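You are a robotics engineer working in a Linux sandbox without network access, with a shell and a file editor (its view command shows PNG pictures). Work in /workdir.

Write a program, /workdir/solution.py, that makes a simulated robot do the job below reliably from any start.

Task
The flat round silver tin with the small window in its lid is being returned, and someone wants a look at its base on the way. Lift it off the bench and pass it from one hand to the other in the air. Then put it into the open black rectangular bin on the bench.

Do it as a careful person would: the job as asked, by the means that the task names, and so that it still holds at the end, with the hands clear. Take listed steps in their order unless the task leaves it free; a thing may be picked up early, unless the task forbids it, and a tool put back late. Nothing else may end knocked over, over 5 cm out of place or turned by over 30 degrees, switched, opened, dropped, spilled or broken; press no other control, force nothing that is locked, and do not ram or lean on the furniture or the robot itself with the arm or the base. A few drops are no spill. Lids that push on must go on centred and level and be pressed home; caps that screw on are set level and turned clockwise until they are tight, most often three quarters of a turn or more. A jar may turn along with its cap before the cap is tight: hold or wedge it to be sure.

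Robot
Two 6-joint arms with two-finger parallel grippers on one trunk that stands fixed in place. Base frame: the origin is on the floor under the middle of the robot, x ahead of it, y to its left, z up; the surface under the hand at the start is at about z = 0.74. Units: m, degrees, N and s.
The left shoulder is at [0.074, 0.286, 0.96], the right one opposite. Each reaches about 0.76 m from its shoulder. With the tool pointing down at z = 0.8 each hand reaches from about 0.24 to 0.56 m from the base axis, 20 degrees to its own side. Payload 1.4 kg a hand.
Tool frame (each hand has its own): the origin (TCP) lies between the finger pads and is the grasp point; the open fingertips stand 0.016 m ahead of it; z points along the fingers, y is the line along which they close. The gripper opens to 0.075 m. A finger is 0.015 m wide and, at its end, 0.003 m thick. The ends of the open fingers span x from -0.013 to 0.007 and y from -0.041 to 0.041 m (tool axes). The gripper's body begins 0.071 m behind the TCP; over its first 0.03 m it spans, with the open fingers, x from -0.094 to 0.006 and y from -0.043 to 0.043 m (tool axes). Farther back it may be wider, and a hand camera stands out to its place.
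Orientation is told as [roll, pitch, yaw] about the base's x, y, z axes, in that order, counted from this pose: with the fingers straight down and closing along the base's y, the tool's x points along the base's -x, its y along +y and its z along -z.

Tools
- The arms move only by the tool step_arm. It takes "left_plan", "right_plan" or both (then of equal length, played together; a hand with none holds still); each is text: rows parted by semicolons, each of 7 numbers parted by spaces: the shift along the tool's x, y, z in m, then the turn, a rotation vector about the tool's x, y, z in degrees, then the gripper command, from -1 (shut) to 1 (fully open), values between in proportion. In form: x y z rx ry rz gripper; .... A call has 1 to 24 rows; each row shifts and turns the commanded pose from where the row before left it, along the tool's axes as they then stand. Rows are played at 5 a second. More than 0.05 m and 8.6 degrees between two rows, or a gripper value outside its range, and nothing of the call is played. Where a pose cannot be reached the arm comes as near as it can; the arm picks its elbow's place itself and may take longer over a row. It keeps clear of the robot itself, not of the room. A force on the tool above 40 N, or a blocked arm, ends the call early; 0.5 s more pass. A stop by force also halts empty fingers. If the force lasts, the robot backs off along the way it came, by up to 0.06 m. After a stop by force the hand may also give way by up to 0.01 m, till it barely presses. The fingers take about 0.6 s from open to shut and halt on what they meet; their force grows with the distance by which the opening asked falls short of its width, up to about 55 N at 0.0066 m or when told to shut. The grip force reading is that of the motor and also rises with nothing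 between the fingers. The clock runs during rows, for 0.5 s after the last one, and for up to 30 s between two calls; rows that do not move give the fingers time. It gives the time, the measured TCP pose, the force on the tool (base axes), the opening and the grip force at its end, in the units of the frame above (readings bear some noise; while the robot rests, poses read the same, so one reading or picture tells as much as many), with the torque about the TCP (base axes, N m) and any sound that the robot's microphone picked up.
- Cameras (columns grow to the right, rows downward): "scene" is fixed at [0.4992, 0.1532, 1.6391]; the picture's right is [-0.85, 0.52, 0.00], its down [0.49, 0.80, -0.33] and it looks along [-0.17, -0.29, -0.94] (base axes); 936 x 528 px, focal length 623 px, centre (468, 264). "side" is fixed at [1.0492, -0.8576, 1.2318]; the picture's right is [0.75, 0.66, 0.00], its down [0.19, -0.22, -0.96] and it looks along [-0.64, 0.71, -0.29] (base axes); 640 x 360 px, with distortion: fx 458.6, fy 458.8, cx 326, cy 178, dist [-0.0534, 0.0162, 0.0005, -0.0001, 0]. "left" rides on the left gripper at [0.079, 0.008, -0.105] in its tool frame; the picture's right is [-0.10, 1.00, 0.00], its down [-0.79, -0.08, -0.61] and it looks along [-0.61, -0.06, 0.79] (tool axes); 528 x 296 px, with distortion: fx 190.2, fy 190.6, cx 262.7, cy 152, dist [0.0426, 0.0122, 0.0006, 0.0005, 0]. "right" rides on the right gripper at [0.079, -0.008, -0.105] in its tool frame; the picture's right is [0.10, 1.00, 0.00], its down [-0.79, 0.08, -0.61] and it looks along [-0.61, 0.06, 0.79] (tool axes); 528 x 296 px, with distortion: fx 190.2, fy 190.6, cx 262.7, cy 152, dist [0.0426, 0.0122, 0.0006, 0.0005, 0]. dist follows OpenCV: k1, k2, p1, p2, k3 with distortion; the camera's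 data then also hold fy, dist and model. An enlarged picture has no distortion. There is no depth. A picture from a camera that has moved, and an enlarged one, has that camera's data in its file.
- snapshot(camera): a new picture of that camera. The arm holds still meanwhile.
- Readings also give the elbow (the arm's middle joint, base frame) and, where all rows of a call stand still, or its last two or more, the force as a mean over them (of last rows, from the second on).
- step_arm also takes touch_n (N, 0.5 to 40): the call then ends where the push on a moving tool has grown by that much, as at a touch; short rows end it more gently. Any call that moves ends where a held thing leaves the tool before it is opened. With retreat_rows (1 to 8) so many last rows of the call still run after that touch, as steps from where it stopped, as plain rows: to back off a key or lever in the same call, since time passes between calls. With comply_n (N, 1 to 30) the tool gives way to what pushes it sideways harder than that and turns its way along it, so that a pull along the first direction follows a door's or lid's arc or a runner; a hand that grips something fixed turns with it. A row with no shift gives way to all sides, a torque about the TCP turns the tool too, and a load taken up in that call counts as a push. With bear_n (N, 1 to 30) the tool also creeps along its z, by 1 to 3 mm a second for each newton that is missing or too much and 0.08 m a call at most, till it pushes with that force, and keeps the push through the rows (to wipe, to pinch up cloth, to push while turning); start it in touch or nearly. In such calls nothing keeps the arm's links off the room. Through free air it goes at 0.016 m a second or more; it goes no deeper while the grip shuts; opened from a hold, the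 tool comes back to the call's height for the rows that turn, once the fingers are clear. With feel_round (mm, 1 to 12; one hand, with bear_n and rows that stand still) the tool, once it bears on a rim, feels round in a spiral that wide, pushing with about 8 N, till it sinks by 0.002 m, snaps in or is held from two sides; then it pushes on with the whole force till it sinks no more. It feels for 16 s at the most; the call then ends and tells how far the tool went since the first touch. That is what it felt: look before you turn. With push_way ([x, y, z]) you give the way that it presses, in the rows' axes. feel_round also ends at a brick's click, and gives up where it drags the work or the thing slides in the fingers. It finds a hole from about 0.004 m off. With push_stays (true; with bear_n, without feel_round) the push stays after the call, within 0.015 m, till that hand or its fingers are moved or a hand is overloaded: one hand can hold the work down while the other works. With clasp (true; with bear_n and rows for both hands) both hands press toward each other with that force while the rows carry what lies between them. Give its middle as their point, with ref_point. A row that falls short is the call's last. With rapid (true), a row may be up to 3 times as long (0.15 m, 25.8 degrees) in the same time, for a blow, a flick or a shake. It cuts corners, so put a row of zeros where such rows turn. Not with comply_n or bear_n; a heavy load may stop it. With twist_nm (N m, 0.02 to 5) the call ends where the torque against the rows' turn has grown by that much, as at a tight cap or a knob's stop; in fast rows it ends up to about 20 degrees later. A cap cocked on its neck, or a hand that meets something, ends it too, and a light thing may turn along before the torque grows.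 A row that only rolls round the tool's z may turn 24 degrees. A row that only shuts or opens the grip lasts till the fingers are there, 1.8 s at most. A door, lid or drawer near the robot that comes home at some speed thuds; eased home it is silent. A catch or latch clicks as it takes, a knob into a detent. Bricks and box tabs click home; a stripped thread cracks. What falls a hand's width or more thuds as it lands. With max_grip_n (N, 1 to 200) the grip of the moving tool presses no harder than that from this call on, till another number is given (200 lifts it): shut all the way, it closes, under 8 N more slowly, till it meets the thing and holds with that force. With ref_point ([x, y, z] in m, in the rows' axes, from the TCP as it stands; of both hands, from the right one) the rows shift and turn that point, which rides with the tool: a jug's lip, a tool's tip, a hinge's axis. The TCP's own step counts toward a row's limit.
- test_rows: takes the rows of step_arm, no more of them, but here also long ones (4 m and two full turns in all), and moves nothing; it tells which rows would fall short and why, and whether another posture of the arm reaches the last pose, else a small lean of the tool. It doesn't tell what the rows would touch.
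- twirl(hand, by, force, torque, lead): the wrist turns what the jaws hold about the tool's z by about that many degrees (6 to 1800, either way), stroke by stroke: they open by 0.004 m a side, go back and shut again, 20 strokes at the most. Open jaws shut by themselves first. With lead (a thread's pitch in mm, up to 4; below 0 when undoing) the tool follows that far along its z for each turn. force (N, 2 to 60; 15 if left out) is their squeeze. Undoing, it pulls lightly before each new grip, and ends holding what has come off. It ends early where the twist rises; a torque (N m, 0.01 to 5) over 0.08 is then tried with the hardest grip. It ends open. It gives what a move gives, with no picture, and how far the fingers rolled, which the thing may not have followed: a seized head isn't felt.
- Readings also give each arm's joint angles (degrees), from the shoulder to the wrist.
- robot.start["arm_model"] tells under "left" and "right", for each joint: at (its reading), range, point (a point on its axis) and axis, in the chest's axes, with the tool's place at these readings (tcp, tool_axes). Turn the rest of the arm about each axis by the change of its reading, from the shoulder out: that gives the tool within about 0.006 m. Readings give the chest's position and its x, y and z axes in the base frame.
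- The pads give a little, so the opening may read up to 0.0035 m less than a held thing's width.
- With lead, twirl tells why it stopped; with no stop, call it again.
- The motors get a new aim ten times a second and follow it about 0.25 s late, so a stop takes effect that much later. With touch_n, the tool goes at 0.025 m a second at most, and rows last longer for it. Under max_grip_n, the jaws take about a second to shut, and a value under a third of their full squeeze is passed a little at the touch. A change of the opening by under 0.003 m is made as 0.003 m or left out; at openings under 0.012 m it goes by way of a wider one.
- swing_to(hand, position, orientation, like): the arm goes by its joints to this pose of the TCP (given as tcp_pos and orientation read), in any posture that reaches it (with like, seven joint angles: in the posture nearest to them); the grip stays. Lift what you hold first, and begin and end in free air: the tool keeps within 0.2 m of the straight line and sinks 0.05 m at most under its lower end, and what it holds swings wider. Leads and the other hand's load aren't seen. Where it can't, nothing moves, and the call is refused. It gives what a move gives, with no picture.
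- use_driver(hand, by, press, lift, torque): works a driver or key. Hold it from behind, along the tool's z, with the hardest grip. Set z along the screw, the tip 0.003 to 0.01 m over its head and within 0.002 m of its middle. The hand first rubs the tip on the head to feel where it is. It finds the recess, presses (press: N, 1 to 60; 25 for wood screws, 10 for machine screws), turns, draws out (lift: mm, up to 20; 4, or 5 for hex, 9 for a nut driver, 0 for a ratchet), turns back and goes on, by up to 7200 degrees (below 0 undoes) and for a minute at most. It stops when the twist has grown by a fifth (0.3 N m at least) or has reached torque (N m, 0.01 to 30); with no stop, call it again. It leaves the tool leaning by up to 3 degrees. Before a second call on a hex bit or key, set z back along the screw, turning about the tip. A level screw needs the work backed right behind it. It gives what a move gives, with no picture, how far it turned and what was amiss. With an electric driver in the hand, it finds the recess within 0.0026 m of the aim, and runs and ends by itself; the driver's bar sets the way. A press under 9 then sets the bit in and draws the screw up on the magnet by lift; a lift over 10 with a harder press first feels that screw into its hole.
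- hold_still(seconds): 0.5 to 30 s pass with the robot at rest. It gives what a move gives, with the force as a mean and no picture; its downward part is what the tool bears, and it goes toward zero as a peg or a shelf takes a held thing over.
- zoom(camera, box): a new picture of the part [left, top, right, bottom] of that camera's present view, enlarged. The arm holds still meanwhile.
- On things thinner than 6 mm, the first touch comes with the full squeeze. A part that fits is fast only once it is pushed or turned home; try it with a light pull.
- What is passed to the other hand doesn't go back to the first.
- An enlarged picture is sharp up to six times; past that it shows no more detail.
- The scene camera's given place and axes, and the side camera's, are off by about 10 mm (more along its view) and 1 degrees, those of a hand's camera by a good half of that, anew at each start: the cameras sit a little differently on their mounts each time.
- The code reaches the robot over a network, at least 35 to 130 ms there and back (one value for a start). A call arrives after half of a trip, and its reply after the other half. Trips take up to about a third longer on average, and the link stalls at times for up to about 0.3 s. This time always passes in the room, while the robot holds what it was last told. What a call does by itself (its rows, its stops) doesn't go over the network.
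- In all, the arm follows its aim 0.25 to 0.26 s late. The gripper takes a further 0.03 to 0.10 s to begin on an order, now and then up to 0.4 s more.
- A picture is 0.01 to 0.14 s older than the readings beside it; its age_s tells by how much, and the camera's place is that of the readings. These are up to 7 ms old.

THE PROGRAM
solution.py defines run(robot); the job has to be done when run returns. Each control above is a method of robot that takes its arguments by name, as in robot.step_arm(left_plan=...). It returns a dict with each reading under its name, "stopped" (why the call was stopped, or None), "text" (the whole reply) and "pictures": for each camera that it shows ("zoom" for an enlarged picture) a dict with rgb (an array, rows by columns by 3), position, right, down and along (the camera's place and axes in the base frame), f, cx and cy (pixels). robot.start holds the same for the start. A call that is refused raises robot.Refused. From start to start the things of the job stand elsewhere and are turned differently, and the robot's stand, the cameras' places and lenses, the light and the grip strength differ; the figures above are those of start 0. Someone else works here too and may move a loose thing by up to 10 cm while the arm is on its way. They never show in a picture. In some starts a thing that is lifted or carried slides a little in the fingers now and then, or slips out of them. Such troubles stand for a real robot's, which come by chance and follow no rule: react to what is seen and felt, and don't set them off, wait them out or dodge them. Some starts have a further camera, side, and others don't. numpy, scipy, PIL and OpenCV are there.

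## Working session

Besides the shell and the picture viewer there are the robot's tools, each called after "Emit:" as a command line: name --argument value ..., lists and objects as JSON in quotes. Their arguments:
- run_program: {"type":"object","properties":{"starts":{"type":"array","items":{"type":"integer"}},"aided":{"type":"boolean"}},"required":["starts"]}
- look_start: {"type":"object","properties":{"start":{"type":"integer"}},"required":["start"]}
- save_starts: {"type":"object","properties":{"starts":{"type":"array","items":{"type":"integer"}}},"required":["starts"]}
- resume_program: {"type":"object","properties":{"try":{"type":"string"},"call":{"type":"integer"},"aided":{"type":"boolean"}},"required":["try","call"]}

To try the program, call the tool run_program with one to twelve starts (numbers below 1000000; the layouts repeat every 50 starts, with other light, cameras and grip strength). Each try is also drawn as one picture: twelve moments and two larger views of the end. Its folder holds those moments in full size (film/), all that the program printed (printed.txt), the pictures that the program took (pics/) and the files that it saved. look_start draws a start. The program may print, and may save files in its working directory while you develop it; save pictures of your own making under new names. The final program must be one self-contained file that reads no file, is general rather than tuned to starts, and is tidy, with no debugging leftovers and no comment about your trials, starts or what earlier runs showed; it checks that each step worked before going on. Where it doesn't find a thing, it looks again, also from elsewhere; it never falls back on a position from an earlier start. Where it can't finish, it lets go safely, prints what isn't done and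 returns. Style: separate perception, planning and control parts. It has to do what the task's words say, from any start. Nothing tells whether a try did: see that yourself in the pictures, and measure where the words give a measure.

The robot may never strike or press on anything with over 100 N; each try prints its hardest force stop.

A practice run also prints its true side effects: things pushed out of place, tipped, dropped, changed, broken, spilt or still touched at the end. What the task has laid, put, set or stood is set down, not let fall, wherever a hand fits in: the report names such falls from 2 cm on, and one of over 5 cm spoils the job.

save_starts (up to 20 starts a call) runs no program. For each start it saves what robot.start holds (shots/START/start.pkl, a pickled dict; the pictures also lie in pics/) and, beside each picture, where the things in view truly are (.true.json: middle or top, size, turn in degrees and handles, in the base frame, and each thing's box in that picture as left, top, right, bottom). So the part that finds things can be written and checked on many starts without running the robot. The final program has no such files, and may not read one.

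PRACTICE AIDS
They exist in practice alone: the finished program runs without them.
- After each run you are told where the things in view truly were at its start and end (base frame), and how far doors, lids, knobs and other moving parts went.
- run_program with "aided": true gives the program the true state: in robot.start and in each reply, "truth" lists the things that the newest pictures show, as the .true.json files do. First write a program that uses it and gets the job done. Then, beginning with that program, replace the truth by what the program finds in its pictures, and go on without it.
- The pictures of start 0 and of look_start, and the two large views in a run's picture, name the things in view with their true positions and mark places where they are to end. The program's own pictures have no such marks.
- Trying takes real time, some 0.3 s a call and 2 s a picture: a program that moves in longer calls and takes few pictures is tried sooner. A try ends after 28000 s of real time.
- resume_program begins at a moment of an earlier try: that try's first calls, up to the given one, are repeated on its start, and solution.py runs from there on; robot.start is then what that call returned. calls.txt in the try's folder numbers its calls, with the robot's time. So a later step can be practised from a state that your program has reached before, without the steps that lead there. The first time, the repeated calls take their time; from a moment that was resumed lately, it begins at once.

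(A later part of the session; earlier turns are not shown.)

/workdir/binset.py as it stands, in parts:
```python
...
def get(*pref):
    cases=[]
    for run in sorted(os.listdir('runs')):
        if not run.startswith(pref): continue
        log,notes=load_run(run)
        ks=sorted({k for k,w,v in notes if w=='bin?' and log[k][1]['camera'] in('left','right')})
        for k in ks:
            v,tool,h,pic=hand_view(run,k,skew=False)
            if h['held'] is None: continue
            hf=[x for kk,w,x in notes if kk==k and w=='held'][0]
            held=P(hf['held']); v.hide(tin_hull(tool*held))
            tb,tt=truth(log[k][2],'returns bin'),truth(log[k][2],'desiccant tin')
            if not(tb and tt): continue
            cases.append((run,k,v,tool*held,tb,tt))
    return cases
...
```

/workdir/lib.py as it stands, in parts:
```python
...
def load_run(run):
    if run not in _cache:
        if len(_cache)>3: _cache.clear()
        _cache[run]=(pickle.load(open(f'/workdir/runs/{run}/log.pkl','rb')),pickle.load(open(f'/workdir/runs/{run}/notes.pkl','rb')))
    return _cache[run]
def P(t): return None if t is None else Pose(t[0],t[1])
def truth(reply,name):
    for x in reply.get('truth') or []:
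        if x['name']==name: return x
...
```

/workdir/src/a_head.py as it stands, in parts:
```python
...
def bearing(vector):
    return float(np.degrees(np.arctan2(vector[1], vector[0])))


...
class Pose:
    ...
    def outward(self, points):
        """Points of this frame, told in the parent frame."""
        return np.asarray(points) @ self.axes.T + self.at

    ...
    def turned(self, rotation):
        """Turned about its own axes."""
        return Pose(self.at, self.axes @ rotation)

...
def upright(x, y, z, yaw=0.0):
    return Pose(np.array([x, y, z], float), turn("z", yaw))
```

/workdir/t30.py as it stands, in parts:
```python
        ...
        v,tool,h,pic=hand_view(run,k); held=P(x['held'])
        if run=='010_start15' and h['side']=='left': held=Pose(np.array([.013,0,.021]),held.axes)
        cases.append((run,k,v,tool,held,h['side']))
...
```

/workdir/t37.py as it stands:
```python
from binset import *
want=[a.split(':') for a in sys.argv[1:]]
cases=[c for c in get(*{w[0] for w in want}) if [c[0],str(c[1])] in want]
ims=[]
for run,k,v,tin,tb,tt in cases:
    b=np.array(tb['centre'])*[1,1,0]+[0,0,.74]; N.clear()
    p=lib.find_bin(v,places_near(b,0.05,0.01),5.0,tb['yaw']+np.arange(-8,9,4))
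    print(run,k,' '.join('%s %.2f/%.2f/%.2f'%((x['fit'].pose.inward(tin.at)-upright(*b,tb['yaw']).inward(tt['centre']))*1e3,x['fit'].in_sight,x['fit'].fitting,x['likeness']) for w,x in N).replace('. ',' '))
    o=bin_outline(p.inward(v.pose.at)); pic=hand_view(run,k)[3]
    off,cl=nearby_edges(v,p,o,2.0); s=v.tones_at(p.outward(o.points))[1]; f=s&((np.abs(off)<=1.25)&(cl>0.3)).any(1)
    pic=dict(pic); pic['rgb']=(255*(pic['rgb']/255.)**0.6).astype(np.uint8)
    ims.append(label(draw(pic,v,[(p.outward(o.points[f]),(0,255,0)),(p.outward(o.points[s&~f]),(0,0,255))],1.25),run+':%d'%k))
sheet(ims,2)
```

```bash
cd /workdir && cut -c1-230 runs/011_start20/dev.txt | sed -n 1,75p
```

```text
  1 t  2.1 step r rows 5  at [ 331.7 -331.   978. ] F [5.2, 0.2, 3.7] w 75.0/75.0 q [ -6  -4 108  61  89  -6] 
  2 t  3.7 step l rows 5  at [332.  330.3 979.5] F [5.5, -0.4, 1.6] w 75.0/75.0 q [ -6  -3 107  62  89  -6] 
  3 snapshot {'camera': 'scene'} tin [0.555, -0.129, 0.752] yaw 161.0 tilt 0 bin [0.543, 0.132, 0.775] yaw 142.0 tilt 0
## survey bin=([538.4 106.2 740. ] z[ 0.   0.  57.3] yaw 142) tin=[ 551.7 -150.8  752.5] lid_up=True
  4 t  6.9 step r rows 7  at [ 474.8 -171.7  881.5] F [-2.2, -1.5, 2.0] w 75.0/75.0 q [ 17  18 112  14  90   0] 
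  5 snapshot {'camera': 'right'} tin [0.555, -0.129, 0.752] yaw 161.0 tilt 0 bin [0.543, 0.132, 0.775] yaw 142.0 tilt 0
## size up hand=([ 474.6 -172.2  881.3] z[ 32.2   9.1 -46.5] yaw -162) skew [ 1.   0.6 -0.7] tin=([ 553.9 -129.3  753.1] z[-0.   0.  57.3] yaw -0) bin=([540.6 127.7 740.6] z[ 0.   0.  57.3] yaw 142) clutter=0 pick=Pick(heading=np.
  6 t  9.0 step r rows 4  at [ 514.1 -142.   786.1] F [-6.9, -4.3, 2.5] w 75.0/75.0 q [ 19  38 105   2  91   2] 
  7 t  9.8 step r rows 1  at [ 525.3 -139.   792.7] F [-2.6, -1.5, -0.8] w 75.0/75.0 q [ 19  39 102   2  91   2] 
  8 t 10.6 step r rows 1  at [ 520.3 -141.2  788.5] F [2.7, 1.0, 0.5] w 75.0/75.0 q [ 19  39 104   2  91   2] 
  9 snapshot {'camera': 'right'} tin [0.555, -0.129, 0.752] yaw 161.0 tilt 0 bin [0.543, 0.132, 0.775] yaw 142.0 tilt 0
## line up hand=([ 520.  -141.4  788. ] z[ 31.8   8.8 -46.9] yaw -162) skew [ 1.2  0.6 -0.9] tin=[ 554.7 -129.2  753.8]
 10 t 11.7 hold r rows 1 {'seconds': 0.5} at [ 520.2 -141.1  788.3] F [2.5, -0.4, 0.2] w 75.0/75.0 q [ 19  39 104   2  91   2] 
 11 t 12.5 step r rows 1  at [ 519.8 -140.9  788. ] F [1.9, 0.9, -1.7] w 75.0/75.0 q [ 19  39 104   2  91   2] 
 12 t 13.3 step r rows 1  at [ 518.1 -142.5  787.4] F [-2.2, -0.2, -2.2] w 75.0/75.0 q [ 19  39 104   3  91   2] 
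 13 t 14.1 step r rows 1  at [ 520.  -140.8  790.4] F [-1.1, -0.8, -3.6] w 75.0/75.0 q [ 19  39 103   4  91   2] 
 14 snapshot {'camera': 'right'} tin [0.555, -0.129, 0.752] yaw 161.0 tilt 0 bin [0.543, 0.132, 0.775] yaw 142.0 tilt 0
## line up hand=([ 519.7 -141.4  790.5] z[ 31.1   8.5 -47.4] yaw -162) skew [ 1.2  0.8 -0.9] tin=[ 555.  -129.   754.2]
 15 t 15.8 step r rows 5  at [ 555.7 -129.2  776.2] F [-9.5, -2.7, 2.3] w 75.0/75.0 q [19 46 93  4 91  2] 
 16 t 16.8 step r rows 2  at [ 554.1 -128.9  767.2] F [3.8, 0.9, 0.4] w 75.0/75.0 q [19 47 93  3 91  2] 
 17 t 17.6 step r rows 1  at [ 550.  -130.2  762. ] F [2.0, 0.4, 1.9] w 75.0/75.0 q [19 47 95  2 91  2] 
 18 t 18.9 step r rows 1 {'max_grip_n': 35} at [ 550.1 -130.7  762. ] F [-1.3, 0.2, 2.8] w 75.0/64.6 q [19 48 95  2 91  2] 
 19 t 20.0 hold r rows 1 {'seconds': 0.5} at [ 550.1 -130.7  761.9] F [-1.1, -1.7, 1.7] w 75.0/64.6 q [19 48 95  2 91  2] 
 20 t 21.2 step r rows 3  at [ 540.5 -133.   781.2] F [4.8, 1.9, -4.0] w 75.0/64.6 q [19 44 94  8 91  2] 
 21 t 23.6 step r rows 5  at [ 507.2 -144.2  846.1] F [0.6, 1.0, 1.6] w 75.0/10.8 q [ 19  29 105  10  90   1] {'stopped': 'stopped in row 4 (right hand): the held thing left the tool; the commanded pose is now the measured one', '
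## SETBACK why=the tin slipped out of the right hand
 22 t 24.6 step r rows 2  at [ 506.8 -143.6  882.6] F [3.3, 0.4, -2.2] w 75.0/0.0 q [ 19  26 100  19  90   1] 
 23 t 26.8 step r rows 8  at [ 332.3 -330.6  984.7] F [4.5, 1.1, 0.2] w 75.0/74.5 q [ -7  -5 108  61  87  -6] 
 24 snapshot {'camera': 'scene'} tin [0.546, -0.129, 0.752] yaw 163.0 tilt 0 bin [0.543, 0.132, 0.775] yaw 142.0 tilt 0
## survey bin=([538.4 106.2 740. ] z[ 0.   0.  57.3] yaw 142) tin=[ 542.7 -150.6  752.5] lid_up=True
 25 t 30.5 step r rows 7  at [ 463.4 -174.9  878.8] F [-1.2, -1.4, 3.0] w 75.0/74.5 q [ 16  16 115  13  88   0] 
 26 snapshot {'camera': 'right'} tin [0.546, -0.129, 0.752] yaw 163.0 tilt 0 bin [0.543, 0.132, 0.775] yaw 142.0 tilt 0
## size up hand=([ 463.2 -175.4  878.8] z[ 31.5  10.1 -46.8] yaw -163) skew [ 1.2  0.8 -0.9] tin=([ 545.6 -129.1  751.6] z[ 0.   0.  57.3] yaw -0) bin=([541.3 127.8 739.1] z[ 0.   0.  57.3] yaw 142) clutter=0 pick=Pick(heading=np.
 27 t 31.9 step r rows 1  at [ 465.1 -156.9  863.7] F [-5.3, -2.4, -1.2] w 75.0/74.5 q [ 19  20 113  12  88   0] 
 28 t 33.2 step r rows 4  at [ 512.5 -139.9  792.3] F [-6.7, -3.2, 1.9] w 75.0/74.5 q [ 19  37 104   3  88   0] 
 29 t 34.0 step r rows 1  at [ 514.9 -139.7  791. ] F [-1.9, -1.2, 1.3] w 75.0/74.5 q [ 19  38 104   3  88   0] 
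 30 t 34.8 step r rows 1  at [ 515.6 -140.3  790.3] F [3.6, 1.6, 0.3] w 75.0/74.5 q [ 19  38 105   2  88   0] 
 31 snapshot {'camera': 'right'} tin [0.508, -0.191, 0.752] yaw 159.0 tilt 0 bin [0.543, 0.132, 0.775] yaw 142.0 tilt 0
## SETBACK why=the tin has moved
 32 t 36.1 step r rows 3  at [ 511.2 -140.6  879.6] F [0.3, -0.5, -3.7] w 75.0/74.5 q [19 28 97 20 88  0] 
 33 t 38.2 step r rows 8  at [ 335.4 -329.1  983.5] F [4.1, 1.1, 2.5] w 75.0/74.5 q [ -7  -5 108  60  87  -6] 
 34 snapshot {'camera': 'scene'} tin [0.508, -0.191, 0.752] yaw 159.0 tilt 0 bin [0.543, 0.132, 0.775] yaw 142.0 tilt 0
## survey bin=([538.4 106.2 740. ] z[ 0.   0.  57.3] yaw 142) tin=[ 505.4 -212.4  752.5] lid_up=True
 35 t 41.3 step r rows 5  at [ 423.1 -227.8  876.4] F [2.4, 0.3, 2.2] w 75.0/74.5 q [ 10   6 128  10  88   0] 
 36 snapshot {'camera': 'right'} tin [0.508, -0.191, 0.752] yaw 159.0 tilt 0 bin [0.543, 0.132, 0.775] yaw 142.0 tilt 0
## size up hand=([ 422.5 -227.9  875.8] z[ 32.6   6.8 -46.7] yaw -169) skew [ 1.2  0.5 -0.9] tin=([ 507.  -191.6  752.6] z[ 0.   0.  57.3] yaw -0) bin=([540.  127.  740.1] z[ 0.   0.  57.3] yaw 142) clutter=50 pick=Pick(heading=np
 37 t 43.5 step r rows 4  at [ 469.3 -201.7  787.4] F [-4.8, -2.2, 2.5] w 75.0/74.5 q [ 13  28 122  -6  89   2] 
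 38 t 44.3 step r rows 1  at [ 474.6 -199.6  791.3] F [-4.3, -1.6, -0.5] w 75.0/74.5 q [ 13  28 121  -6  89   3] 
 39 snapshot {'camera': 'right'} tin [0.508, -0.191, 0.752] yaw 159.0 tilt 0 bin [0.543, 0.132, 0.775] yaw 142.0 tilt 0
## line up hand=([ 474.5 -199.8  791.4] z[ 32.5   7.  -46.7] yaw -169) skew [ 1.1  0.5 -0.8] tin=[ 507.6 -189.8  753.3]
 40 t 45.5 hold r rows 1 {'seconds': 0.5} at [ 474.6 -199.5  791.2] F [-2.8, -2.6, 1.0] w 75.0/74.5 q [ 13  28 121  -6  89   3] 
 41 snapshot {'camera': 'right'} tin [0.508, -0.191, 0.752] yaw 159.0 tilt 0 bin [0.543, 0.132, 0.775] yaw 142.0 tilt 0
## line up hand=([ 474.4 -199.7  791.2] z[ 32.5   7.  -46.7] yaw -169) skew [ 1.1  0.5 -0.8] tin=[ 507.5 -189.8  753. ]
 42 t 47.2 step r rows 5  at [ 501.2 -190.8  761.6] F [-4.6, -1.9, 2.3] w 75.0/74.5 q [ 14  38 114  -7  90   3] 
 43 t 48.3 step r rows 1 {'max_grip_n': 35} at [ 502.  -190.7  761.5] F [-3.5, -1.6, 1.1] w 75.0/64.4 q [ 14  38 114  -7  90   3] 
 44 t 49.4 hold r rows 1 {'seconds': 0.5} at [ 502.1 -190.6  761.5] F [-4.0, -1.1, 0.8] w 75.0/64.4 q [ 14  38 114  -7  90   3] 
 45 t 50.6 step r rows 3  at [ 496.1 -192.   790.5] F [1.0, -1.1, -3.1] w 75.0/64.4 q [ 14  33 113   0  90   3] 
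 46 t 52.0 step r rows 4  at [ 434.7 -206.   875. ] F [6.7, 0.4, -1.0] w 75.0/64.4 q [ 14   9 125  10  90   2] 
 47 snapshot {'camera': 'right'} tin [0.441, -0.206, 0.862] yaw 160.0 tilt 1 bin [0.543, 0.132, 0.775] yaw 142.0 tilt 0
## held held=([ 2.  -0.  13.1] z[-33.    0.6 -46.8] yaw 177) was=([-0.4 -0.  10.7] z[-32.6   0.6 -47.1] yaw 177) tin=([ 440.5 -205.   863.2] z[-1.   0.4 57.3] yaw 15)
 48 t 56.1 step r rows 16  at [ 486.6 -182.3  971.8] F [-1.5, -1.5, 3.1] w 75.0/64.4 q [ 22  11 151 -62  91 -99] 
 49 t 58.7 hold r rows 1 {'seconds': 2.0} at [ 486.5 -182.4  971.7] F [-0.1, -0.7, 1.5] w 75.0/64.4 q [ 22  11 151 -62  91 -99] 
 50 t 59.8 hold r rows 1 {'seconds': 0.5} at [ 486.5 -182.4  971.6] F [-0.2, -0.7, 1.8] w 75.0/64.4 q [ 22  11 151 -62  91 -99] 
 51 t 63.0 step r rows 13  at [376.5 -62.6 931.2] F [1.2, -0.3, -2.9] w 75.0/63.7 q [ 23   6 121  15  47 -39] 
 52 snapshot {'camera': 'right'} tin [0.38, -0.051, 0.912] yaw -136.0 tilt 19 bin [0.543, 0.132, 0.775] yaw 142.0 tilt 0
## held held=([ 5.8 -0.  19.3] z[-32.4   0.6 -47.3] yaw 177) was=([ 2.  -0.  13.1] z[-33.    0.6 -46.8] yaw 177) tin=([379.4 -50.9 915.2] z[ -4.1 -18.9  53.9] yaw 80)
 53 t 64.4 hold r rows 1 {'seconds': 0.5} at [376.7 -62.6 931.3] F [-0.3, 0.4, -3.4] w 75.0/63.7 q [ 23   6 121  15  47 -39] 
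## passing tin=([379.1 -50.7 915.2] z[ -4.1 -18.8  54. ] yaw 80)
 54 t 66.8 step l rows 9  at [ 353.3   33.  1058.5] F [-3.7, 1.3, -1.4] w 75.0/63.7 q [25  9 90 51 54 37] 
 55 snapshot {'camera': 'left'} tin [0.38, -0.051, 0.913] yaw -136.0 tilt 19 bin [0.543, 0.132, 0.775] yaw 142.0 tilt 0
## raised seen=([384.  -54.9 914.8] z[ -5.3 -17.9  54.2] yaw 80) expected=([379.1 -50.7 915.2] z[ -4.1 -18.8  54. ] yaw 80)
 56 t 69.1 step l rows 4  at [369.3  41.8 954.6] F [-4.3, 0.2, 2.5] w 75.0/63.7 q [ 16  16 125 -10  28  46] 
 57 t 70.3 step l rows 3  at [369.5   8.1 932.5] F [-0.6, 1.7, 1.5] w 75.0/63.7 q [ 21  22 125 -21  32  52] 
 58 snapshot {'camera': 'left'} tin [0.38, -0.051, 0.913] yaw -136.0 tilt 19 bin [0.543, 0.132, 0.775] yaw 142.0 tilt 0
## raised seen=([379.1 -52.9 915.7] z[ -6.5 -17.   54.3] yaw 80) expected=([381.5 -52.9 915.3] z[ -4.1 -18.8  54. ] yaw 80)
```

```bash
cd /workdir && cut -c1-200 runs/011_start26/dev.txt | grep -E "snapshot|##" | sed -n 8,45p; echo; cut -c1-210 runs/011_start27/dev.txt | tail -42
```

```text
## line up hand=([ 519.3 -119.7  783.2] z[ 31.1  11.9 -46.6] yaw -158) skew [ 1.9 -2.3 -1.4] tin=[ 550.6 -104.   747.1]
## SETBACK why=the tin slipped out of the right hand
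 19 snapshot {'camera': 'scene'} tin [0.524, -0.113, 0.752] yaw 34.0 tilt 0 bin [0.542, 0.115, 0.775] yaw -89.0 tilt 0
## survey bin=([546.  113.2 740. ] z[ 0.   0.  57.3] yaw 90) tin=[ 526.2 -117.2  752.5] lid_up=True
 21 snapshot {'camera': 'right'} tin [0.524, -0.113, 0.752] yaw 34.0 tilt 0 bin [0.542, 0.115, 0.775] yaw -89.0 tilt 0
## size up hand=([ 451.6 -145.2  880.1] z[ 30.9  12.7 -46.6] yaw -159) skew [ 1.6 -2.1 -1.2] tin=([ 526.8 -120.6  745.2] z[ 0.  -0.  57.3] yaw 0) bin=([546.6 109.9 732.7] z[ 0.   0.  57.3] yaw 90) clu
 25 snapshot {'camera': 'right'} tin [0.613, -0.083, 0.752] yaw 34.0 tilt 0 bin [0.542, 0.115, 0.775] yaw -89.0 tilt 0
## SETBACK why=the tin has moved
 28 snapshot {'camera': 'scene'} tin [0.613, -0.083, 0.752] yaw 34.0 tilt 0 bin [0.542, 0.115, 0.775] yaw -89.0 tilt 0
## survey bin=([546. 113. 740.] z[ 0.   0.  57.3] yaw 90) tin=[615.4 -88.1 752.5] lid_up=True
 30 snapshot {'camera': 'right'} tin [0.613, -0.083, 0.752] yaw 34.0 tilt 0 bin [0.542, 0.115, 0.775] yaw -89.0 tilt 0
## size up hand=([ 532.5 -119.1  875. ] z[ 30.   11.9 -47.3] yaw -160) skew [ 1.5 -1.9 -1.1] tin=([615.  -90.8 746.6] z[ 0.  -0.  57.3] yaw 0) bin=([545.6 110.3 734.1] z[ 0.   0.  57.3] yaw 90) clutte
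 34 snapshot {'camera': 'right'} tin [0.613, -0.083, 0.752] yaw 34.0 tilt 0 bin [0.542, 0.115, 0.775] yaw -89.0 tilt 0
## line up hand=([ 580.5 -104.   778.9] z[ 30.5  11.8 -47.1] yaw -160) skew [ 1.7 -2.3 -1.2] tin=[615.9 -87.8 748.1]
 39 snapshot {'camera': 'right'} tin [0.613, -0.083, 0.752] yaw 34.0 tilt 0 bin [0.542, 0.115, 0.775] yaw -89.0 tilt 0
## line up hand=([ 584.  -100.3  787.4] z[ 30.7  12.  -46.9] yaw -159) skew [ 1.6 -2.3 -1.2] tin=[614.3 -85.3 748.3]
 44 snapshot {'camera': 'right'} tin [0.613, -0.083, 0.752] yaw 34.0 tilt 0 bin [0.542, 0.115, 0.775] yaw -89.0 tilt 0
## line up hand=([580.4 -97.9 786.3] z[ 30.2  11.8 -47.3] yaw -159) skew [ 1.6 -2.3 -1.2] tin=[614.1 -85.4 748.7]
 52 snapshot {'camera': 'right'} tin [0.55, -0.11, 0.877] yaw 33.0 tilt 1 bin [0.542, 0.115, 0.775] yaw -89.0 tilt 0
## held held=([-2.3  0.   7.6] z[-33.5   0.4 -46.5] yaw -180) was=([-1.7 -0.   7.6] z[-33.3   0.4 -46.6] yaw -180) tin=([ 550.4 -111.1  873.2] z[-1.2 -0.1 57.3] yaw 20)
 57 snapshot {'camera': 'right'} tin [0.378, -0.049, 0.936] yaw 94.0 tilt 19 bin [0.542, 0.115, 0.775] yaw -89.0 tilt 0
## held held=([-2.9  0.   8.4] z[-33.5   0.4 -46.5] yaw -180) was=([-2.3  0.   7.6] z[-33.5   0.4 -46.5] yaw -180) tin=([379.7 -52.3 929.4] z[ -4.8 -18.3  54.1] yaw 80)
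## passing tin=([379.3 -52.3 929.5] z[ -4.7 -18.2  54.1] yaw 80)
 60 snapshot {'camera': 'left'} tin [0.378, -0.048, 0.936] yaw 94.0 tilt 19 bin [0.542, 0.115, 0.775] yaw -89.0 tilt 0
## raised seen=([382.7 -54.4 935.4] z[ -7.5 -15.9  54.5] yaw 80) expected=([379.3 -52.3 929.5] z[ -4.7 -18.2  54.1] yaw 80)
 63 snapshot {'camera': 'left'} tin [0.378, -0.048, 0.936] yaw 94.0 tilt 19 bin [0.542, 0.115, 0.775] yaw -89.0 tilt 0
## raised seen=([377.2 -51.9 939.6] z[ -7.6 -18.4  53.7] yaw 80) expected=([380.8 -54.3 935.3] z[ -4.7 -18.2  54.1] yaw 80)
 65 snapshot {'camera': 'left'} tin [0.378, -0.048, 0.936] yaw 94.0 tilt 19 bin [0.542, 0.115, 0.775] yaw -89.0 tilt 0
## raised seen=([376.7 -50.6 940.6] z[ -7.3 -17.9  54. ] yaw 80) expected=([377.2 -51.9 939.6] z[ -7.6 -18.4  53.7] yaw 80)
 67 snapshot {'camera': 'left'} tin [0.378, -0.048, 0.936] yaw 94.0 tilt 19 bin [0.542, 0.115, 0.775] yaw -89.0 tilt 0
## raised seen=([373.  -49.1 941.4] z[ -7.7 -17.3  54.1] yaw 80) expected=([376.7 -50.6 940.6] z[ -7.3 -17.9  54. ] yaw 80)
 77 snapshot {'camera': 'left'} tin [0.378, -0.048, 0.936] yaw 95.0 tilt 19 bin [0.542, 0.115, 0.775] yaw -89.0 tilt 0
## held held=([-6. -0. 17.] z[ -0.  -57.3   0. ] yaw -180) was=([-3.4 -0.  15.8] z[  0.  -57.3   0. ] yaw 180) tin=([375.8 -48.3 941.7] z[ -7.7 -17.2  54.1] yaw 80)
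## placing room=0.0070 tool=([483.7  89.  787.7] z[ -0.7 -28.6 -49.6] yaw 179) held=([-6. -0. 17.] z[ -0.  -57.3   0. ] yaw -180)
 79 snapshot {'camera': 'left'} tin [0.488, 0.124, 0.939] yaw 87.0 tilt 60 bin [0.542, 0.115, 0.775] yaw -89.0 tilt 0
## held held=([-6.2 -0.  16.8] z[ -0.  -57.3  -0. ] yaw -180) was=([-6. -0. 17.] z[ -0.  -57.3   0. ] yaw -180) tin=([488.2 124.2 940.7] z[ -1.4 -49.7  28.6] yaw 62)
## follow bin hand=([482.  132.6 955.2] z[ -1.4 -28.3 -49.8] yaw 179) skew [-0.3  1.5 -0.9] seen=([546.5 115.6 742. ] z[-1.7  0.3 57.3] yaw 91) bin=([540.  116.7 740. ] z[ 0.   0.  57.3] yaw 91)
## placing room=0.0087 tool=([486.7  94.  793.4] z[ -0.4 -28.6 -49.6] yaw 179) held=([-6.2 -0.  16.8] z[ -0.  -57.3  -0. ] yaw -180)

 45 t 56.4 hold r rows 1 {'seconds': 0.5} at [ 328.3 -330.8  976.9] F [-0.5, 1.3, -1.8] w 24.6/75.0 q [ -9  -6 110  60  84  -7] 
 46 snapshot {'camera': 'left'} tin [0.384, -0.057, 0.918] yaw -169.0 tilt 18 bin [0.476, 0.151, 0.775] yaw -80.0 tilt 0
## held held=([-2.6  0.  15.6] z[  0.  -57.3  -0. ] yaw -180) was=([-2.8  0.  17. ] z[  0.  -57.3   0. ] yaw 180) tin=([393.5 -61.7 914.4] z[  5.9 -19.   53.7] yaw 79)
## placing room=0.0089 tool=([466.3 134.5 795.6] z[  5.5 -28.1 -49.6] yaw -169) held=([-2.6  0.  15.6] z[  0.  -57.3  -0. ] yaw -180)
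 47 t 60.3 step l rows 7  at [454.9 177.6 963.4] F [-3.9, -0.3, -3.0] w 24.6/75.0 q [ 4 32 73 66 61 18] 
 48 snapshot {'camera': 'left'} tin [0.457, 0.17, 0.953] yaw -168.0 tilt 57 bin [0.476, 0.151, 0.775] yaw -80.0 tilt 0
## held held=([-2.6 -0.  15.3] z[  0.  -57.3  -0. ] yaw 180) was=([-2.6  0.  15.6] z[  0.  -57.3  -0. ] yaw -180) tin=([459.  170.5 950. ] z[  9.8 -48.3  29.2] yaw 73)
## follow bin hand=([455.  177.6 963.1] z[  6.6 -30.4 -48.1] yaw -169) skew [ 2.3 -0.7  0.4] seen=([461.3 157.5 738.7] z[ 1.2 -2.1 57.2] yaw 103) bin=([466.2 149.4 739.8] z[-0.   0.  57.3] yaw 103)
## placing room=0.0086 tool=([461.3 125.5 791.8] z[  4.8 -28.2 -49.6] yaw -170) held=([-2.6 -0.  15.3] z[  0.  -57.3  -0. ] yaw 180)
 49 t 64.6 step l rows 3  at [460.8 158.7 913.5] F [-5.8, 2.0, -1.4] w 24.6/75.0 q [ 8 35 78 57 63 19] 
 50 t 65.3 step l rows 1  at [454.9 155.7 902.9] F [2.9, 0.0, 0.7] w 24.6/75.0 q [ 8 35 80 56 64 20] 
 51 t 66.1 step l rows 1  at [453.4 156.  903. ] F [-5.8, 1.4, -3.5] w 24.6/75.0 q [ 8 35 80 56 64 20] 
 52 snapshot {'camera': 'left'} tin [0.456, 0.15, 0.892] yaw -170.0 tilt 59 bin [0.476, 0.151, 0.775] yaw -80.0 tilt 0
## held held=([-1.8  0.  14.3] z[  0.  -57.3  -0. ] yaw -180) was=([-2.6 -0.  15.3] z[  0.  -57.3  -0. ] yaw 180) tin=([456.6 149.3 890.7] z[  8.1 -49.   28.6] yaw 72)
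## follow bin hand=([453.6 156.  903.1] z[  7.4 -26.  -50.5] yaw -171) skew [ 0.3 -3.6  2. ] seen=([478.7 149.2 732.4] z[ 2.9  2.5 57.2] yaw 103) bin=([487.4 156.7 733.7] z[-0.   0.  57.3] yaw 103)
 53 t 68.1 step l rows 2  at [478.1 154.2 877. ] F [-11.7, -0.5, -1.8] w 24.6/75.0 q [ 7 45 71 58 61 19] 
 54 snapshot {'camera': 'left'} tin [0.48, 0.147, 0.866] yaw -170.0 tilt 58 bin [0.476, 0.151, 0.775] yaw -80.0 tilt 0
## held held=([-1.7 -0.  13.9] z[  0.  -57.3  -0. ] yaw -180) was=([-1.8  0.  14.3] z[  0.  -57.3  -0. ] yaw -180) tin=([481.8 147.9 864.9] z[  8.1 -49.4  28. ] yaw 72)
## follow bin hand=([478.9 154.2 877. ] z[  6.2 -27.3 -50. ] yaw -170) skew [ 0.2 -4.4  2.4] seen=([466.  150.8 734.2] z[ 0.8  0.2 57.3] yaw 103) bin=([468.1 151.3 734. ] z[-0.   0.  57.3] yaw 103)
 55 t 69.9 step l rows 1  at [460.  153.3 865.6] F [10.7, 1.0, -1.7] w 24.6/75.0 q [ 8 42 79 54 61 20] 
 56 t 70.6 step l rows 1  at [457.7 149.5 870.8] F [-3.5, 1.2, -3.5] w 24.6/75.0 q [ 8 41 79 55 61 20] 
 57 snapshot {'camera': 'left'} tin [0.459, 0.144, 0.859] yaw -170.0 tilt 58 bin [0.476, 0.151, 0.775] yaw -80.0 tilt 0
## held held=([-1.6 -0.  13.9] z[  0.  -57.3  -0. ] yaw -180) was=([-1.7 -0.  13.9] z[  0.  -57.3  -0. ] yaw -180) tin=([460.6 143.  858.8] z[  8.2 -49.5  27.7] yaw 72)
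## follow bin hand=([457.8 149.4 871. ] z[  6.1 -28.5 -49.3] yaw -170) skew [ 1.9 -5.2  3. ] seen=([483.  155.8 738.9] z[ 1.3 -1.5 57.3] yaw 103) bin=([486.  152.3 739.4] z[-0.   0.  57.3] yaw 103)
 58 t 72.5 step l rows 1  at [478.6 148.8 890.3] F [-8.1, -0.6, -2.1] w 24.6/75.0 q [ 8 44 70 60 61 20] 
 59 t 73.2 step l rows 1  at [476.1 149.8 876.8] F [-11.6, 0.6, -0.7] w 24.6/75.0 q [ 8 48 67 63 61 20] 
 60 snapshot {'camera': 'left'} tin [0.477, 0.142, 0.865] yaw -170.0 tilt 59 bin [0.476, 0.151, 0.775] yaw -80.0 tilt 0
## held held=([-2.  -0.  14.9] z[  0.  -57.3  -0. ] yaw -180) was=([-1.6 -0.  13.9] z[  0.  -57.3  -0. ] yaw -180) tin=([479.6 142.8 863.9] z[  8.1 -48.9  28.7] yaw 71)
## follow bin hand=([476.5 149.9 876.8] z[  4.3 -26.9 -50.4] yaw -171) skew [ 0.2 -5.4  2.9] seen=([496.  154.6 733.1] z[-0.2  1.7 57.3] yaw 103) bin=([495.6 158.8 733.2] z[-0.   0.  57.3] yaw 103)
 61 t 74.7 step l rows 1  at [487.2 158.9 872.7] F [-9.7, 0.2, -1.5] w 24.6/75.0 q [ 6 51 62 65 61 18] 
 62 t 76.3 step l rows 5  at [494.2 144.6 818.7] F [-1.1, 0.2, -0.1] w 24.6/75.0 q [ 8 56 66 55 61 20] 
 63 t 77.0 step l rows 1  at [488.1 143.1 809.7] F [3.5, -0.3, -0.5] w 24.6/75.0 q [ 8 56 68 53 61 20] 
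 64 t 78.6 step l rows 5  at [491.8 134.6 790. ] F [-4.6, 1.1, 1.9] w 24.6/75.0 q [ 9 58 68 49 61 21] 
 65 t 79.5 step l rows 2  at [493.  132.3 789.2] F [0.9, 0.6, 4.1] w 24.6/75.0 q [ 9 58 68 48 60 22] 
## down gap=[ 2.2 -2.6  3.9] overreach=[ -3.2   2.8 -16.6]
 66 t 80.3 step l rows 1  at [492.2 131.8 789.7] F [-8.6, 3.1, 1.9] w 24.6/75.0 q [ 9 58 68 49 60 22] 
 67 t 81.3 step l rows 1  at [496.4 127.2 794.1] F [-3.7, 0.5, 3.9] w 54.5/75.0 q [10 57 68 48 60 22] 
 68 t 83.0 step l rows 6  at [479.3 147.7 814.8] F [1.0, -0.3, -2.8] w 54.6/75.0 q [ 8 55 68 56 60 20] 
 69 t 84.8 step l rows 6  at [483.1 177.9 949.9] F [-2.1, -0.4, -3.6] w 54.6/75.0 q [ 4 48 49 81 60 16] 
 70 snapshot {'camera': 'left'} tin [0.489, 0.146, 0.756] yaw -159.0 tilt 0 bin [0.479, 0.155, 0.775] yaw -80.0 tilt 0
## check tin=([497.9 156.3 757.6] z[-1.8 -1.7 57.2] yaw -0)
 71 t 87.6 step l rows 6  at [334.3 330.4 982. ] F [4.7, 0.8, 2.9] w 74.6/75.0 q [ -7   0 103  66  88  -4] 
```

```bash
cd /workdir && python3 t37.py 011_start27:48 011_start27:52 011_start27:57 011_start27:60 | cut -c1-250
```

```text
011_start27 48 [ 0 11 -4.] 0.53/0.77/0.60 [ 0 11 -4.] 0.53/0.79/0.60 [  2 -38  -2.] 0.61/0.43/0.46 [14 44  1.] 0.51/0.60/0.38 [ 0 22 -3.] 0.49/0.78/0.53 [ 1 11 -2.] 0.54/0.85/0.60 [  0 -42  -3.] 0.59/0.42/0.17 [ 10 -36   1.] 0.65/0.30/0.29 [ 0 10 -4.
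011_start27 52 [  1 -24  -0.] 0.56/0.43/0.38 [  3 -10   6.] 0.45/0.76/0.45 [ 4 21  6.] 0.41/0.75/0.29 [ 3 24  6.] 0.41/0.72/0.36 [  3 -26   5.] 0.57/0.50/0.38 [ 5 -9  5.] 0.45/0.71/0.47 [-44 -62   3.] 0.55/0.20/0.02 [ 3 24  5.] 0.41/0.75/0.35 [  2 -2
011_start27 57 [  1 -33   3.] 0.54/0.36/0.32 [2 3 5.] 0.42/0.70/0.39 [ 1 38  0.] 0.38/0.65/0.38 [  3 -16   8.] 0.50/0.60/0.38 [  0 -41  -0.] 0.45/0.42/0.35 [  3 -46   1.] 0.47/0.41/0.30 [ 0 53 -0.] 0.39/0.49/0.34 [  1 -13   1.] 0.51/0.46/0.32 [ 4 18 
011_start27 60 [  1 -38   4.] 0.51/0.47/0.36 [ 2 -2  2.] 0.40/0.55/0.39 [ 3 30  4.] 0.38/0.55/0.32 [  2 -43  -4.] 0.46/0.28/0.27 [  1 -29   1.] 0.48/0.44/0.17 [-1 45 -4.] 0.37/0.66/0.34 [ 0 51 -3.] 0.41/0.28/0.27 [  2 -36   5.] 0.56/0.37/0.38 [-8 34 
```

View /workdir/viz/m.png

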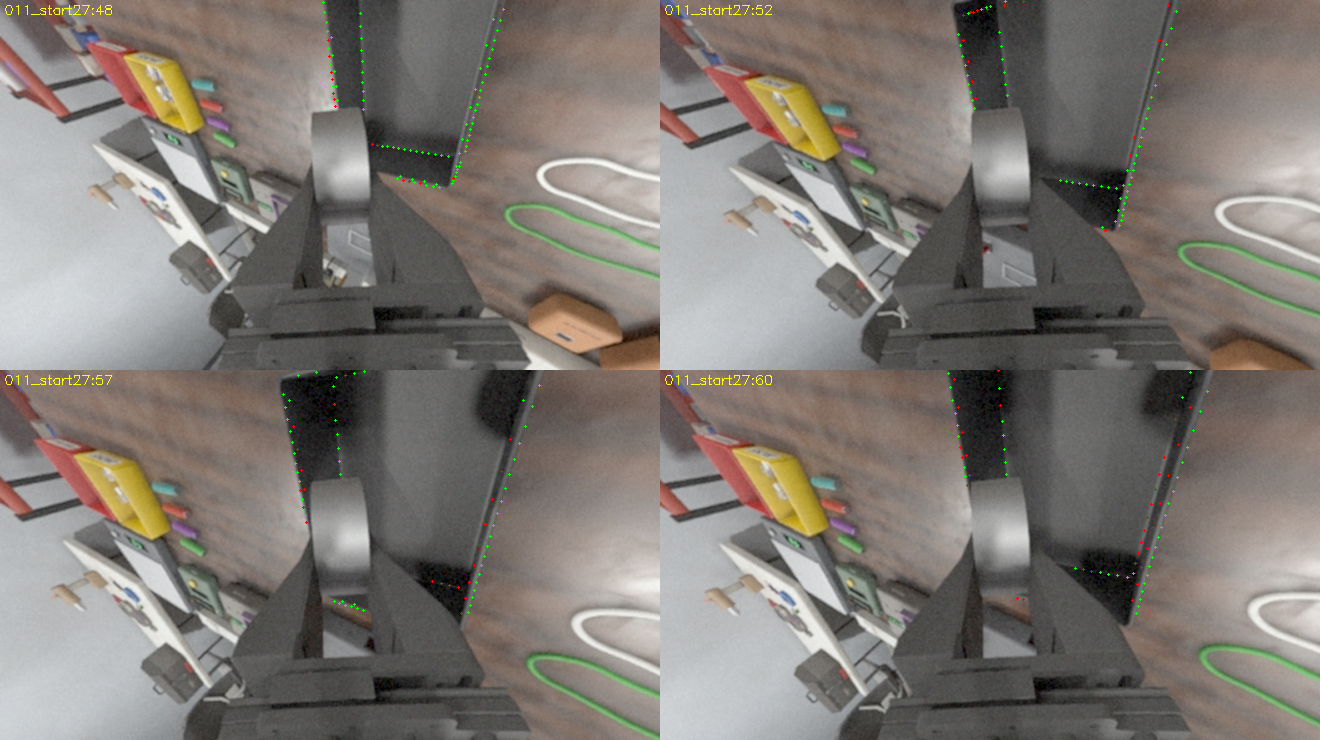

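```bash
cd /workdir && cat > t38.py <<'E'
from lib import *
import os
np.set_printoptions(precision=0)
A=[];B=[];C=[];D=[];Y=[]
for run in sorted(os.listdir('runs')):
    if not run.startswith(tuple(sys.argv[1:])) or run=='010_start15': continue
    log,notes=load_run(run)
    su=[(k,x) for k,w,x in notes if w=='size up'][-1]; b=P(su[1]['bin'])
    fb=[(k,x) for k,w,x in notes if w=='follow bin']
    line=run[-7:]; rel=[];tin_e=[]
    for k,x in fb:
        tb,tt=truth(log[k][2],'returns bin'),truth(log[k][2],'desiccant tin')
        if not(tb and tt): continue
        T=upright(*tb['centre'][:2],.74,tb['yaw']); h=x['hand']; tool=P(h['reading']).turned(h['skew']); tin=tool.outward(h['held'][0])
        tin_e.append(tin-tt['centre']); rel.append(((P(x['bin']).at-tin)-(T.at-tt['centre']))@T.axes)
        last=((b.at-tin)-(T.at-tt['centre']))@T.axes
    if not rel: continue
    A.append(b.at-T.at);B.append(tin_e[-1]);C.append(last);D.append([rel[0],rel[min(1,len(rel)-1)],rel[-1]]); Y.append([(bearing(q.axes[:,0])-tb['yaw']+90)%180-90 for q in (b,P(fb[0][1]['bin']),P(fb[-1][1]['bin']))])
    print((line+' sizeup %s tin %s rel %s | '%(A[-1]*1e3,B[-1]*1e3,last*1e3)+' '.join(str(r*1e3) for r in rel)).replace('.',''))
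np.set_printoptions(precision=1)
for n,v in (('sizeup',A),('tin',B),('rel',C),('looks',D)): print(n,np.mean(v,0)*1e3,np.std(v,0)*1e3)
print('yaw',np.std(Y,0))
E
python3 t38.py 008 009 010 011
```

```text
start10 sizeup [-3 -3  4] tin [-1  1  4] rel [ 3 -4  0] | [-2 -2 -1] [  1 -10  -5] [ 2 -4 -4]
start22 sizeup [-1 -3  7] tin [-3 -3  6] rel [-2  1  1] | [ 1 -4  1] [ 1 -2  3] [-0 -4  1]
start32 sizeup [-4  7  8] tin [-2  1  3] rel [ 4 -6  4] | [ 0 -6  5] [-2 -7 -2] [-1 -1 -3]
start36 sizeup [-3 11 -7] tin [-3  3 10] rel [  1   9 -16] | [-1 -2  1] [ 2  7 -2] [ 2  7 -1]
start39 sizeup [3 3 7] tin [-1  2  6] rel [-3 -1  2] | [ 2 -0 -0] [-0 -3 -2] [ 2 -1 -1]Traceback (most recent call last):
  File "/workdir/t38.py", line 8, in <module>
    su=[(k,x) for k,w,x in notes if w=='size up'][-1]; b=P(su[1]['bin'])
       ~~~~~~~~~~~~~~~~~~~~~~~~~~~~~~~~~~~~~~~~~~^^^^
IndexError: list index out of range
```

```bash
cd /workdir && sed -i "s/or run=='010_start15'/or run in ('010_start15','008_start5')/" t38.py && python3 t38.py 008 009 010 011 | tail -42
```

```text
start22 sizeup [-1 -3  7] tin [-3 -3  6] rel [-2  1  1] | [ 1 -4  1] [ 1 -2  3] [-0 -4  1]
start32 sizeup [-4  7  8] tin [-2  1  3] rel [ 4 -6  4] | [ 0 -6  5] [-2 -7 -2] [-1 -1 -3]
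start36 sizeup [-3 11 -7] tin [-3  3 10] rel [  1   9 -16] | [-1 -2  1] [ 2  7 -2] [ 2  7 -1]
start39 sizeup [3 3 7] tin [-1  2  6] rel [-3 -1  2] | [ 2 -0 -0] [-0 -3 -2] [ 2 -1 -1]
start16 sizeup [-0  2  0] tin [6 6 0] rel [-4 -6 -0] | [ 2  3 -7] [ 1  2 -3] [ 3  3 -2]
start18 sizeup [-0  4  6] tin [ -1 -10   6] rel [13 -2 -0] | [ -7 -20  -5] [-1 -2  1] [  5  51 -10] [-1  5  3] [ 1 -1 -9] [ 2  1 -7]
start19 sizeup [-1  6  4] tin [ 0 -1  3] rel [-1 -6  1] | [-0  1 -3] [-1 -0 -4] [-1  5 -5]
start21 sizeup [3 5 2] tin [0 0 1] rel [5 1 2] | [  1  11 -10] [-2 -2 -2] [ 0 -0 -1]
start25 sizeup [-3  4  5] tin [-5  2 11] rel [-1 -1 -6] | [-0  7 -3] [ 0  3 -0] [-1  1 -1]
start35 sizeup [ 2 -3 -1] tin [ 1 -0 -1] rel [2 2 0] | [-1 -4 -1] [ 0 -5 -1] [-1 -0 -1]
start43 sizeup [ 2  7 11] tin [-1 -2  9] rel [-9  1  2] | [ 4 -3 -2] [  3 -10  -2] [ 1 -7 -2]
start45 sizeup [ 8  4 -1] tin [-2  2  6] rel [  3 -10  -7] | [-1  4 -1] [-1  4 -1] [-1 -0  0]
_start5 sizeup [-5 11 18] tin [-6 -3 11] rel [ -1 -14   6] | [ 1 -2 -1] [ 0  2 -0] [-1  0 -1]
_start9 sizeup [-5  8 10] tin [-2  1  7] rel [7 3 2] | [ 1  3 -2] [ 1  1 -1] [-0  1 -1]
start11 sizeup [ 2 -4  5] tin [ 0 -0  2] rel [-2  3  3] | [1 2 2] [ 1  1 -0] [ 1  0 -1]
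start12 sizeup [-1  5  3] tin [-2 -2  8] rel [ 5  6 -6] | [-0  0 -2] [-0 -1 -2] [-0 -0 -1]
start14 sizeup [-0 -0 -1] tin [1 4 8] rel [-5  1 -9] | [2 1 0] [ 3 -3 -1] [  4 -15  -6] [  2 -11  -4]
start18 sizeup [1 2 6] tin [ 2 -8  8] rel [11  0 -2] | [-4 -1  4] [-3 -1  3] [-1  1 -7] [ -2 -11  -5] [  0  -8 -10]
_start2 sizeup [-0  6 -2] tin [ 6 -2 -2] rel [ 3 10 -0] | [-2  2  5] [-3  1  5] [-2  1  5]
_start4 sizeup [5 1 3] tin [ 1 -1  7] rel [-2  5 -3] | [-1 -5  1] [-1  4 -3] [  1 -11   3] [-4 -2 -1] [ 0 -0  3]
_start6 sizeup [3 8 6] tin [-1 -2  4] rel [ 9 -8  1] | [ 2  3 -2] [ 2  2 -1] [1 1 1]
_start8 sizeup [-2  1  3] tin [-1 -1  2] rel [2 1 2] | [ 0  4 -6] [-0  2 -2] [-2  2 -4]
_start9 sizeup [-4  8 10] tin [ 0 -1  6] rel [9 5 4] | [-0 -0 -0] [-1 -1 -2] [-1  2 -6]
start15 sizeup [ 1  3 -8] tin [ 1  3 -2] rel [-0  0 -6] | [-4  3  3] [-8  2  5] [-7  0  2]
start17 sizeup [  4   2 -10] tin [ 1 -3 -0] rel [ -6   1 -10] | [-14  -4  -1] [-3 -1 -2] [-2  0  0]
start20 sizeup [-3 -5  0] tin [-1 -1  3] rel [-1  4 -2] | [-0 -2  0] [-1  0 -1] [-0 -0 -2]
start23 sizeup [-5  1 -8] tin [-1 -5  5] rel [ -4   6 -13] | [-0 -4  1] [-1 -3  1] [-0 -5 -0]
start24 sizeup [0 7 7] tin [-3 -2  9] rel [ -2 -10  -2] | [ 1 -3 -1] [ 0  0 -0] [ 1 -0  0]
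start26 sizeup [ 4 -5 -6] tin [-1 -2  2] rel [ 2  5 -8] | [-1 -2 -1] [-3 -1 -4] [-2 -1 -5]
start27 sizeup [-2  7  3] tin [ 3  1 -1] rel [-7 -4  5] | [ -1 -12   2] [-4 11 -5] [ -1 -10  -5] [-1  8 -1] [-4 18 -5]
start28 sizeup [-0 -5 -2] tin [-0  1  5] rel [ 6 -3 -7] | [-1 -6 -2] [ 1 -1  0] [ 1 -1 -2]
start29 sizeup [-2  1  2] tin [-0 -1  5] rel [-3 -1 -3] | [-1  2  2] [-0 -4  1] [1 1 1]
start30 sizeup [-1 -1  1] tin [-6 -6  9] rel [ 6 -5 -8] | [ 1  3 -4] [ 2  1 -3] [ 1  2 -3]
sizeup [-0.2  2.8  2.5] [3.1 4.5 5.9]
tin [-0.6 -0.9  4.7] [2.5 3.1 3.7]
rel [ 1.1 -0.5 -2.2] [5.1 5.3 5.3]
looks [[-0.7 -1.  -0.8]
 [-0.4 -0.4 -1. ]
 [-0.3  0.  -1.8]] [[3.  5.3 3.2]
 [2.1 4.  2.3]
 [1.9 4.6 2.9]]
yaw [0.7 2.1 1.8]
```

```bash
cd /workdir && cat > t39.py <<'E'
from lib import *
import os
np.set_printoptions(precision=1)
S=[]
for run in sorted(os.listdir('runs')):
    if not run.startswith(tuple(sys.argv[1:])) or run in ('010_start15','008_start5'): continue
    log,notes=load_run(run)
    su=[(k,x) for k,w,x in notes if w=='size up'][-1]; b=P(su[1]['bin'])
    fb=[(k,x) for k,w,x in notes if w=='follow bin'][-5:]; seq=[]
    for k,x in fb:
        tb,tt=truth(log[k][2],'returns bin'),truth(log[k][2],'desiccant tin')
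        if not(tb and tt): continue
        T=upright(*tb['centre'][:2],.74,tb['yaw']); h=x['hand']; tool=P(h['reading']).turned(h['skew']); tin=tool.outward(h['held'][0])
        sight=[y['fit'][2] for kk,w,y in notes if kk==k and w=='bin?' and np.allclose(y['fit'][0],x['seen'][0])][0]
        seq.append((P(x['bin']).at,T.at+tin-tt['centre'],T.axes,sight))
    if len(seq)>=3: S.append((b.at,seq[-3:] if run=='009_start18' else seq[:3]))
def ev(name,f):
    E=np.array([(f(b,seq)-seq[-1][1])@seq[-1][2] for b,seq in S])*1e3
    print(name,E.mean(0),E.std(0),np.abs(E).max(0))
def ema(w):
    def f(b,seq):
        for i,(p,_,_,s) in enumerate(seq): b=b+w(i,s)*(p-b)
        return b
    return f
for w in (1,.6,.5,.4,.3): ev(w,ema(lambda i,s:w))
ev('sight',ema(lambda i,s:np.clip((s-.3)/.5,.2,.8)))
ev('sight2',ema(lambda i,s:s))
ev('median4',lambda b,seq:np.median([b]+[q[0] for q in seq],0))
ev('median3',lambda b,seq:np.median([q[0] for q in seq],0))
ev('mean3',lambda b,seq:np.mean([q[0] for q in seq],0))
E
python3 t39.py 008 009 010 011
```

```text
1 [-0.2 -1.  -1.7] [1.9 4.3 2.8] [ 7.  15.   7.3]
0.6 [-0.2 -0.8 -1.5] [1.8 2.9 2.1] [6.6 9.6 5.3]
0.5 [-0.2 -0.7 -1.5] [1.8 2.7 1.9] [6.  8.  4.7]
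0.4 [-0.  -0.7 -1.6] [1.9 2.5 1.9] [5.6 6.4 4.8]
0.3 [ 0.1 -0.7 -1.6] [2.3 2.6 2.1] [6.1 5.6 5.9]
sight [-0.3 -0.3 -1.6] [1.8 2.5 2.1] [6.4 7.2 6. ]
sight2 [-0.3 -0.5 -1.6] [1.8 2.6 2.1] [6.5 7.  5.7]
median4 [-0.3 -0.6 -1.1] [1.8 2.6 1.9] [5.2 6.7 5. ]
median3 [-0.4 -0.7 -1.2] [1.9 3.  2.3] [6.7 9.8 6.6]
mean3 [-0.5 -0.7 -1.2] [2.1 2.6 2. ] [7.6 6.6 5.1]
```

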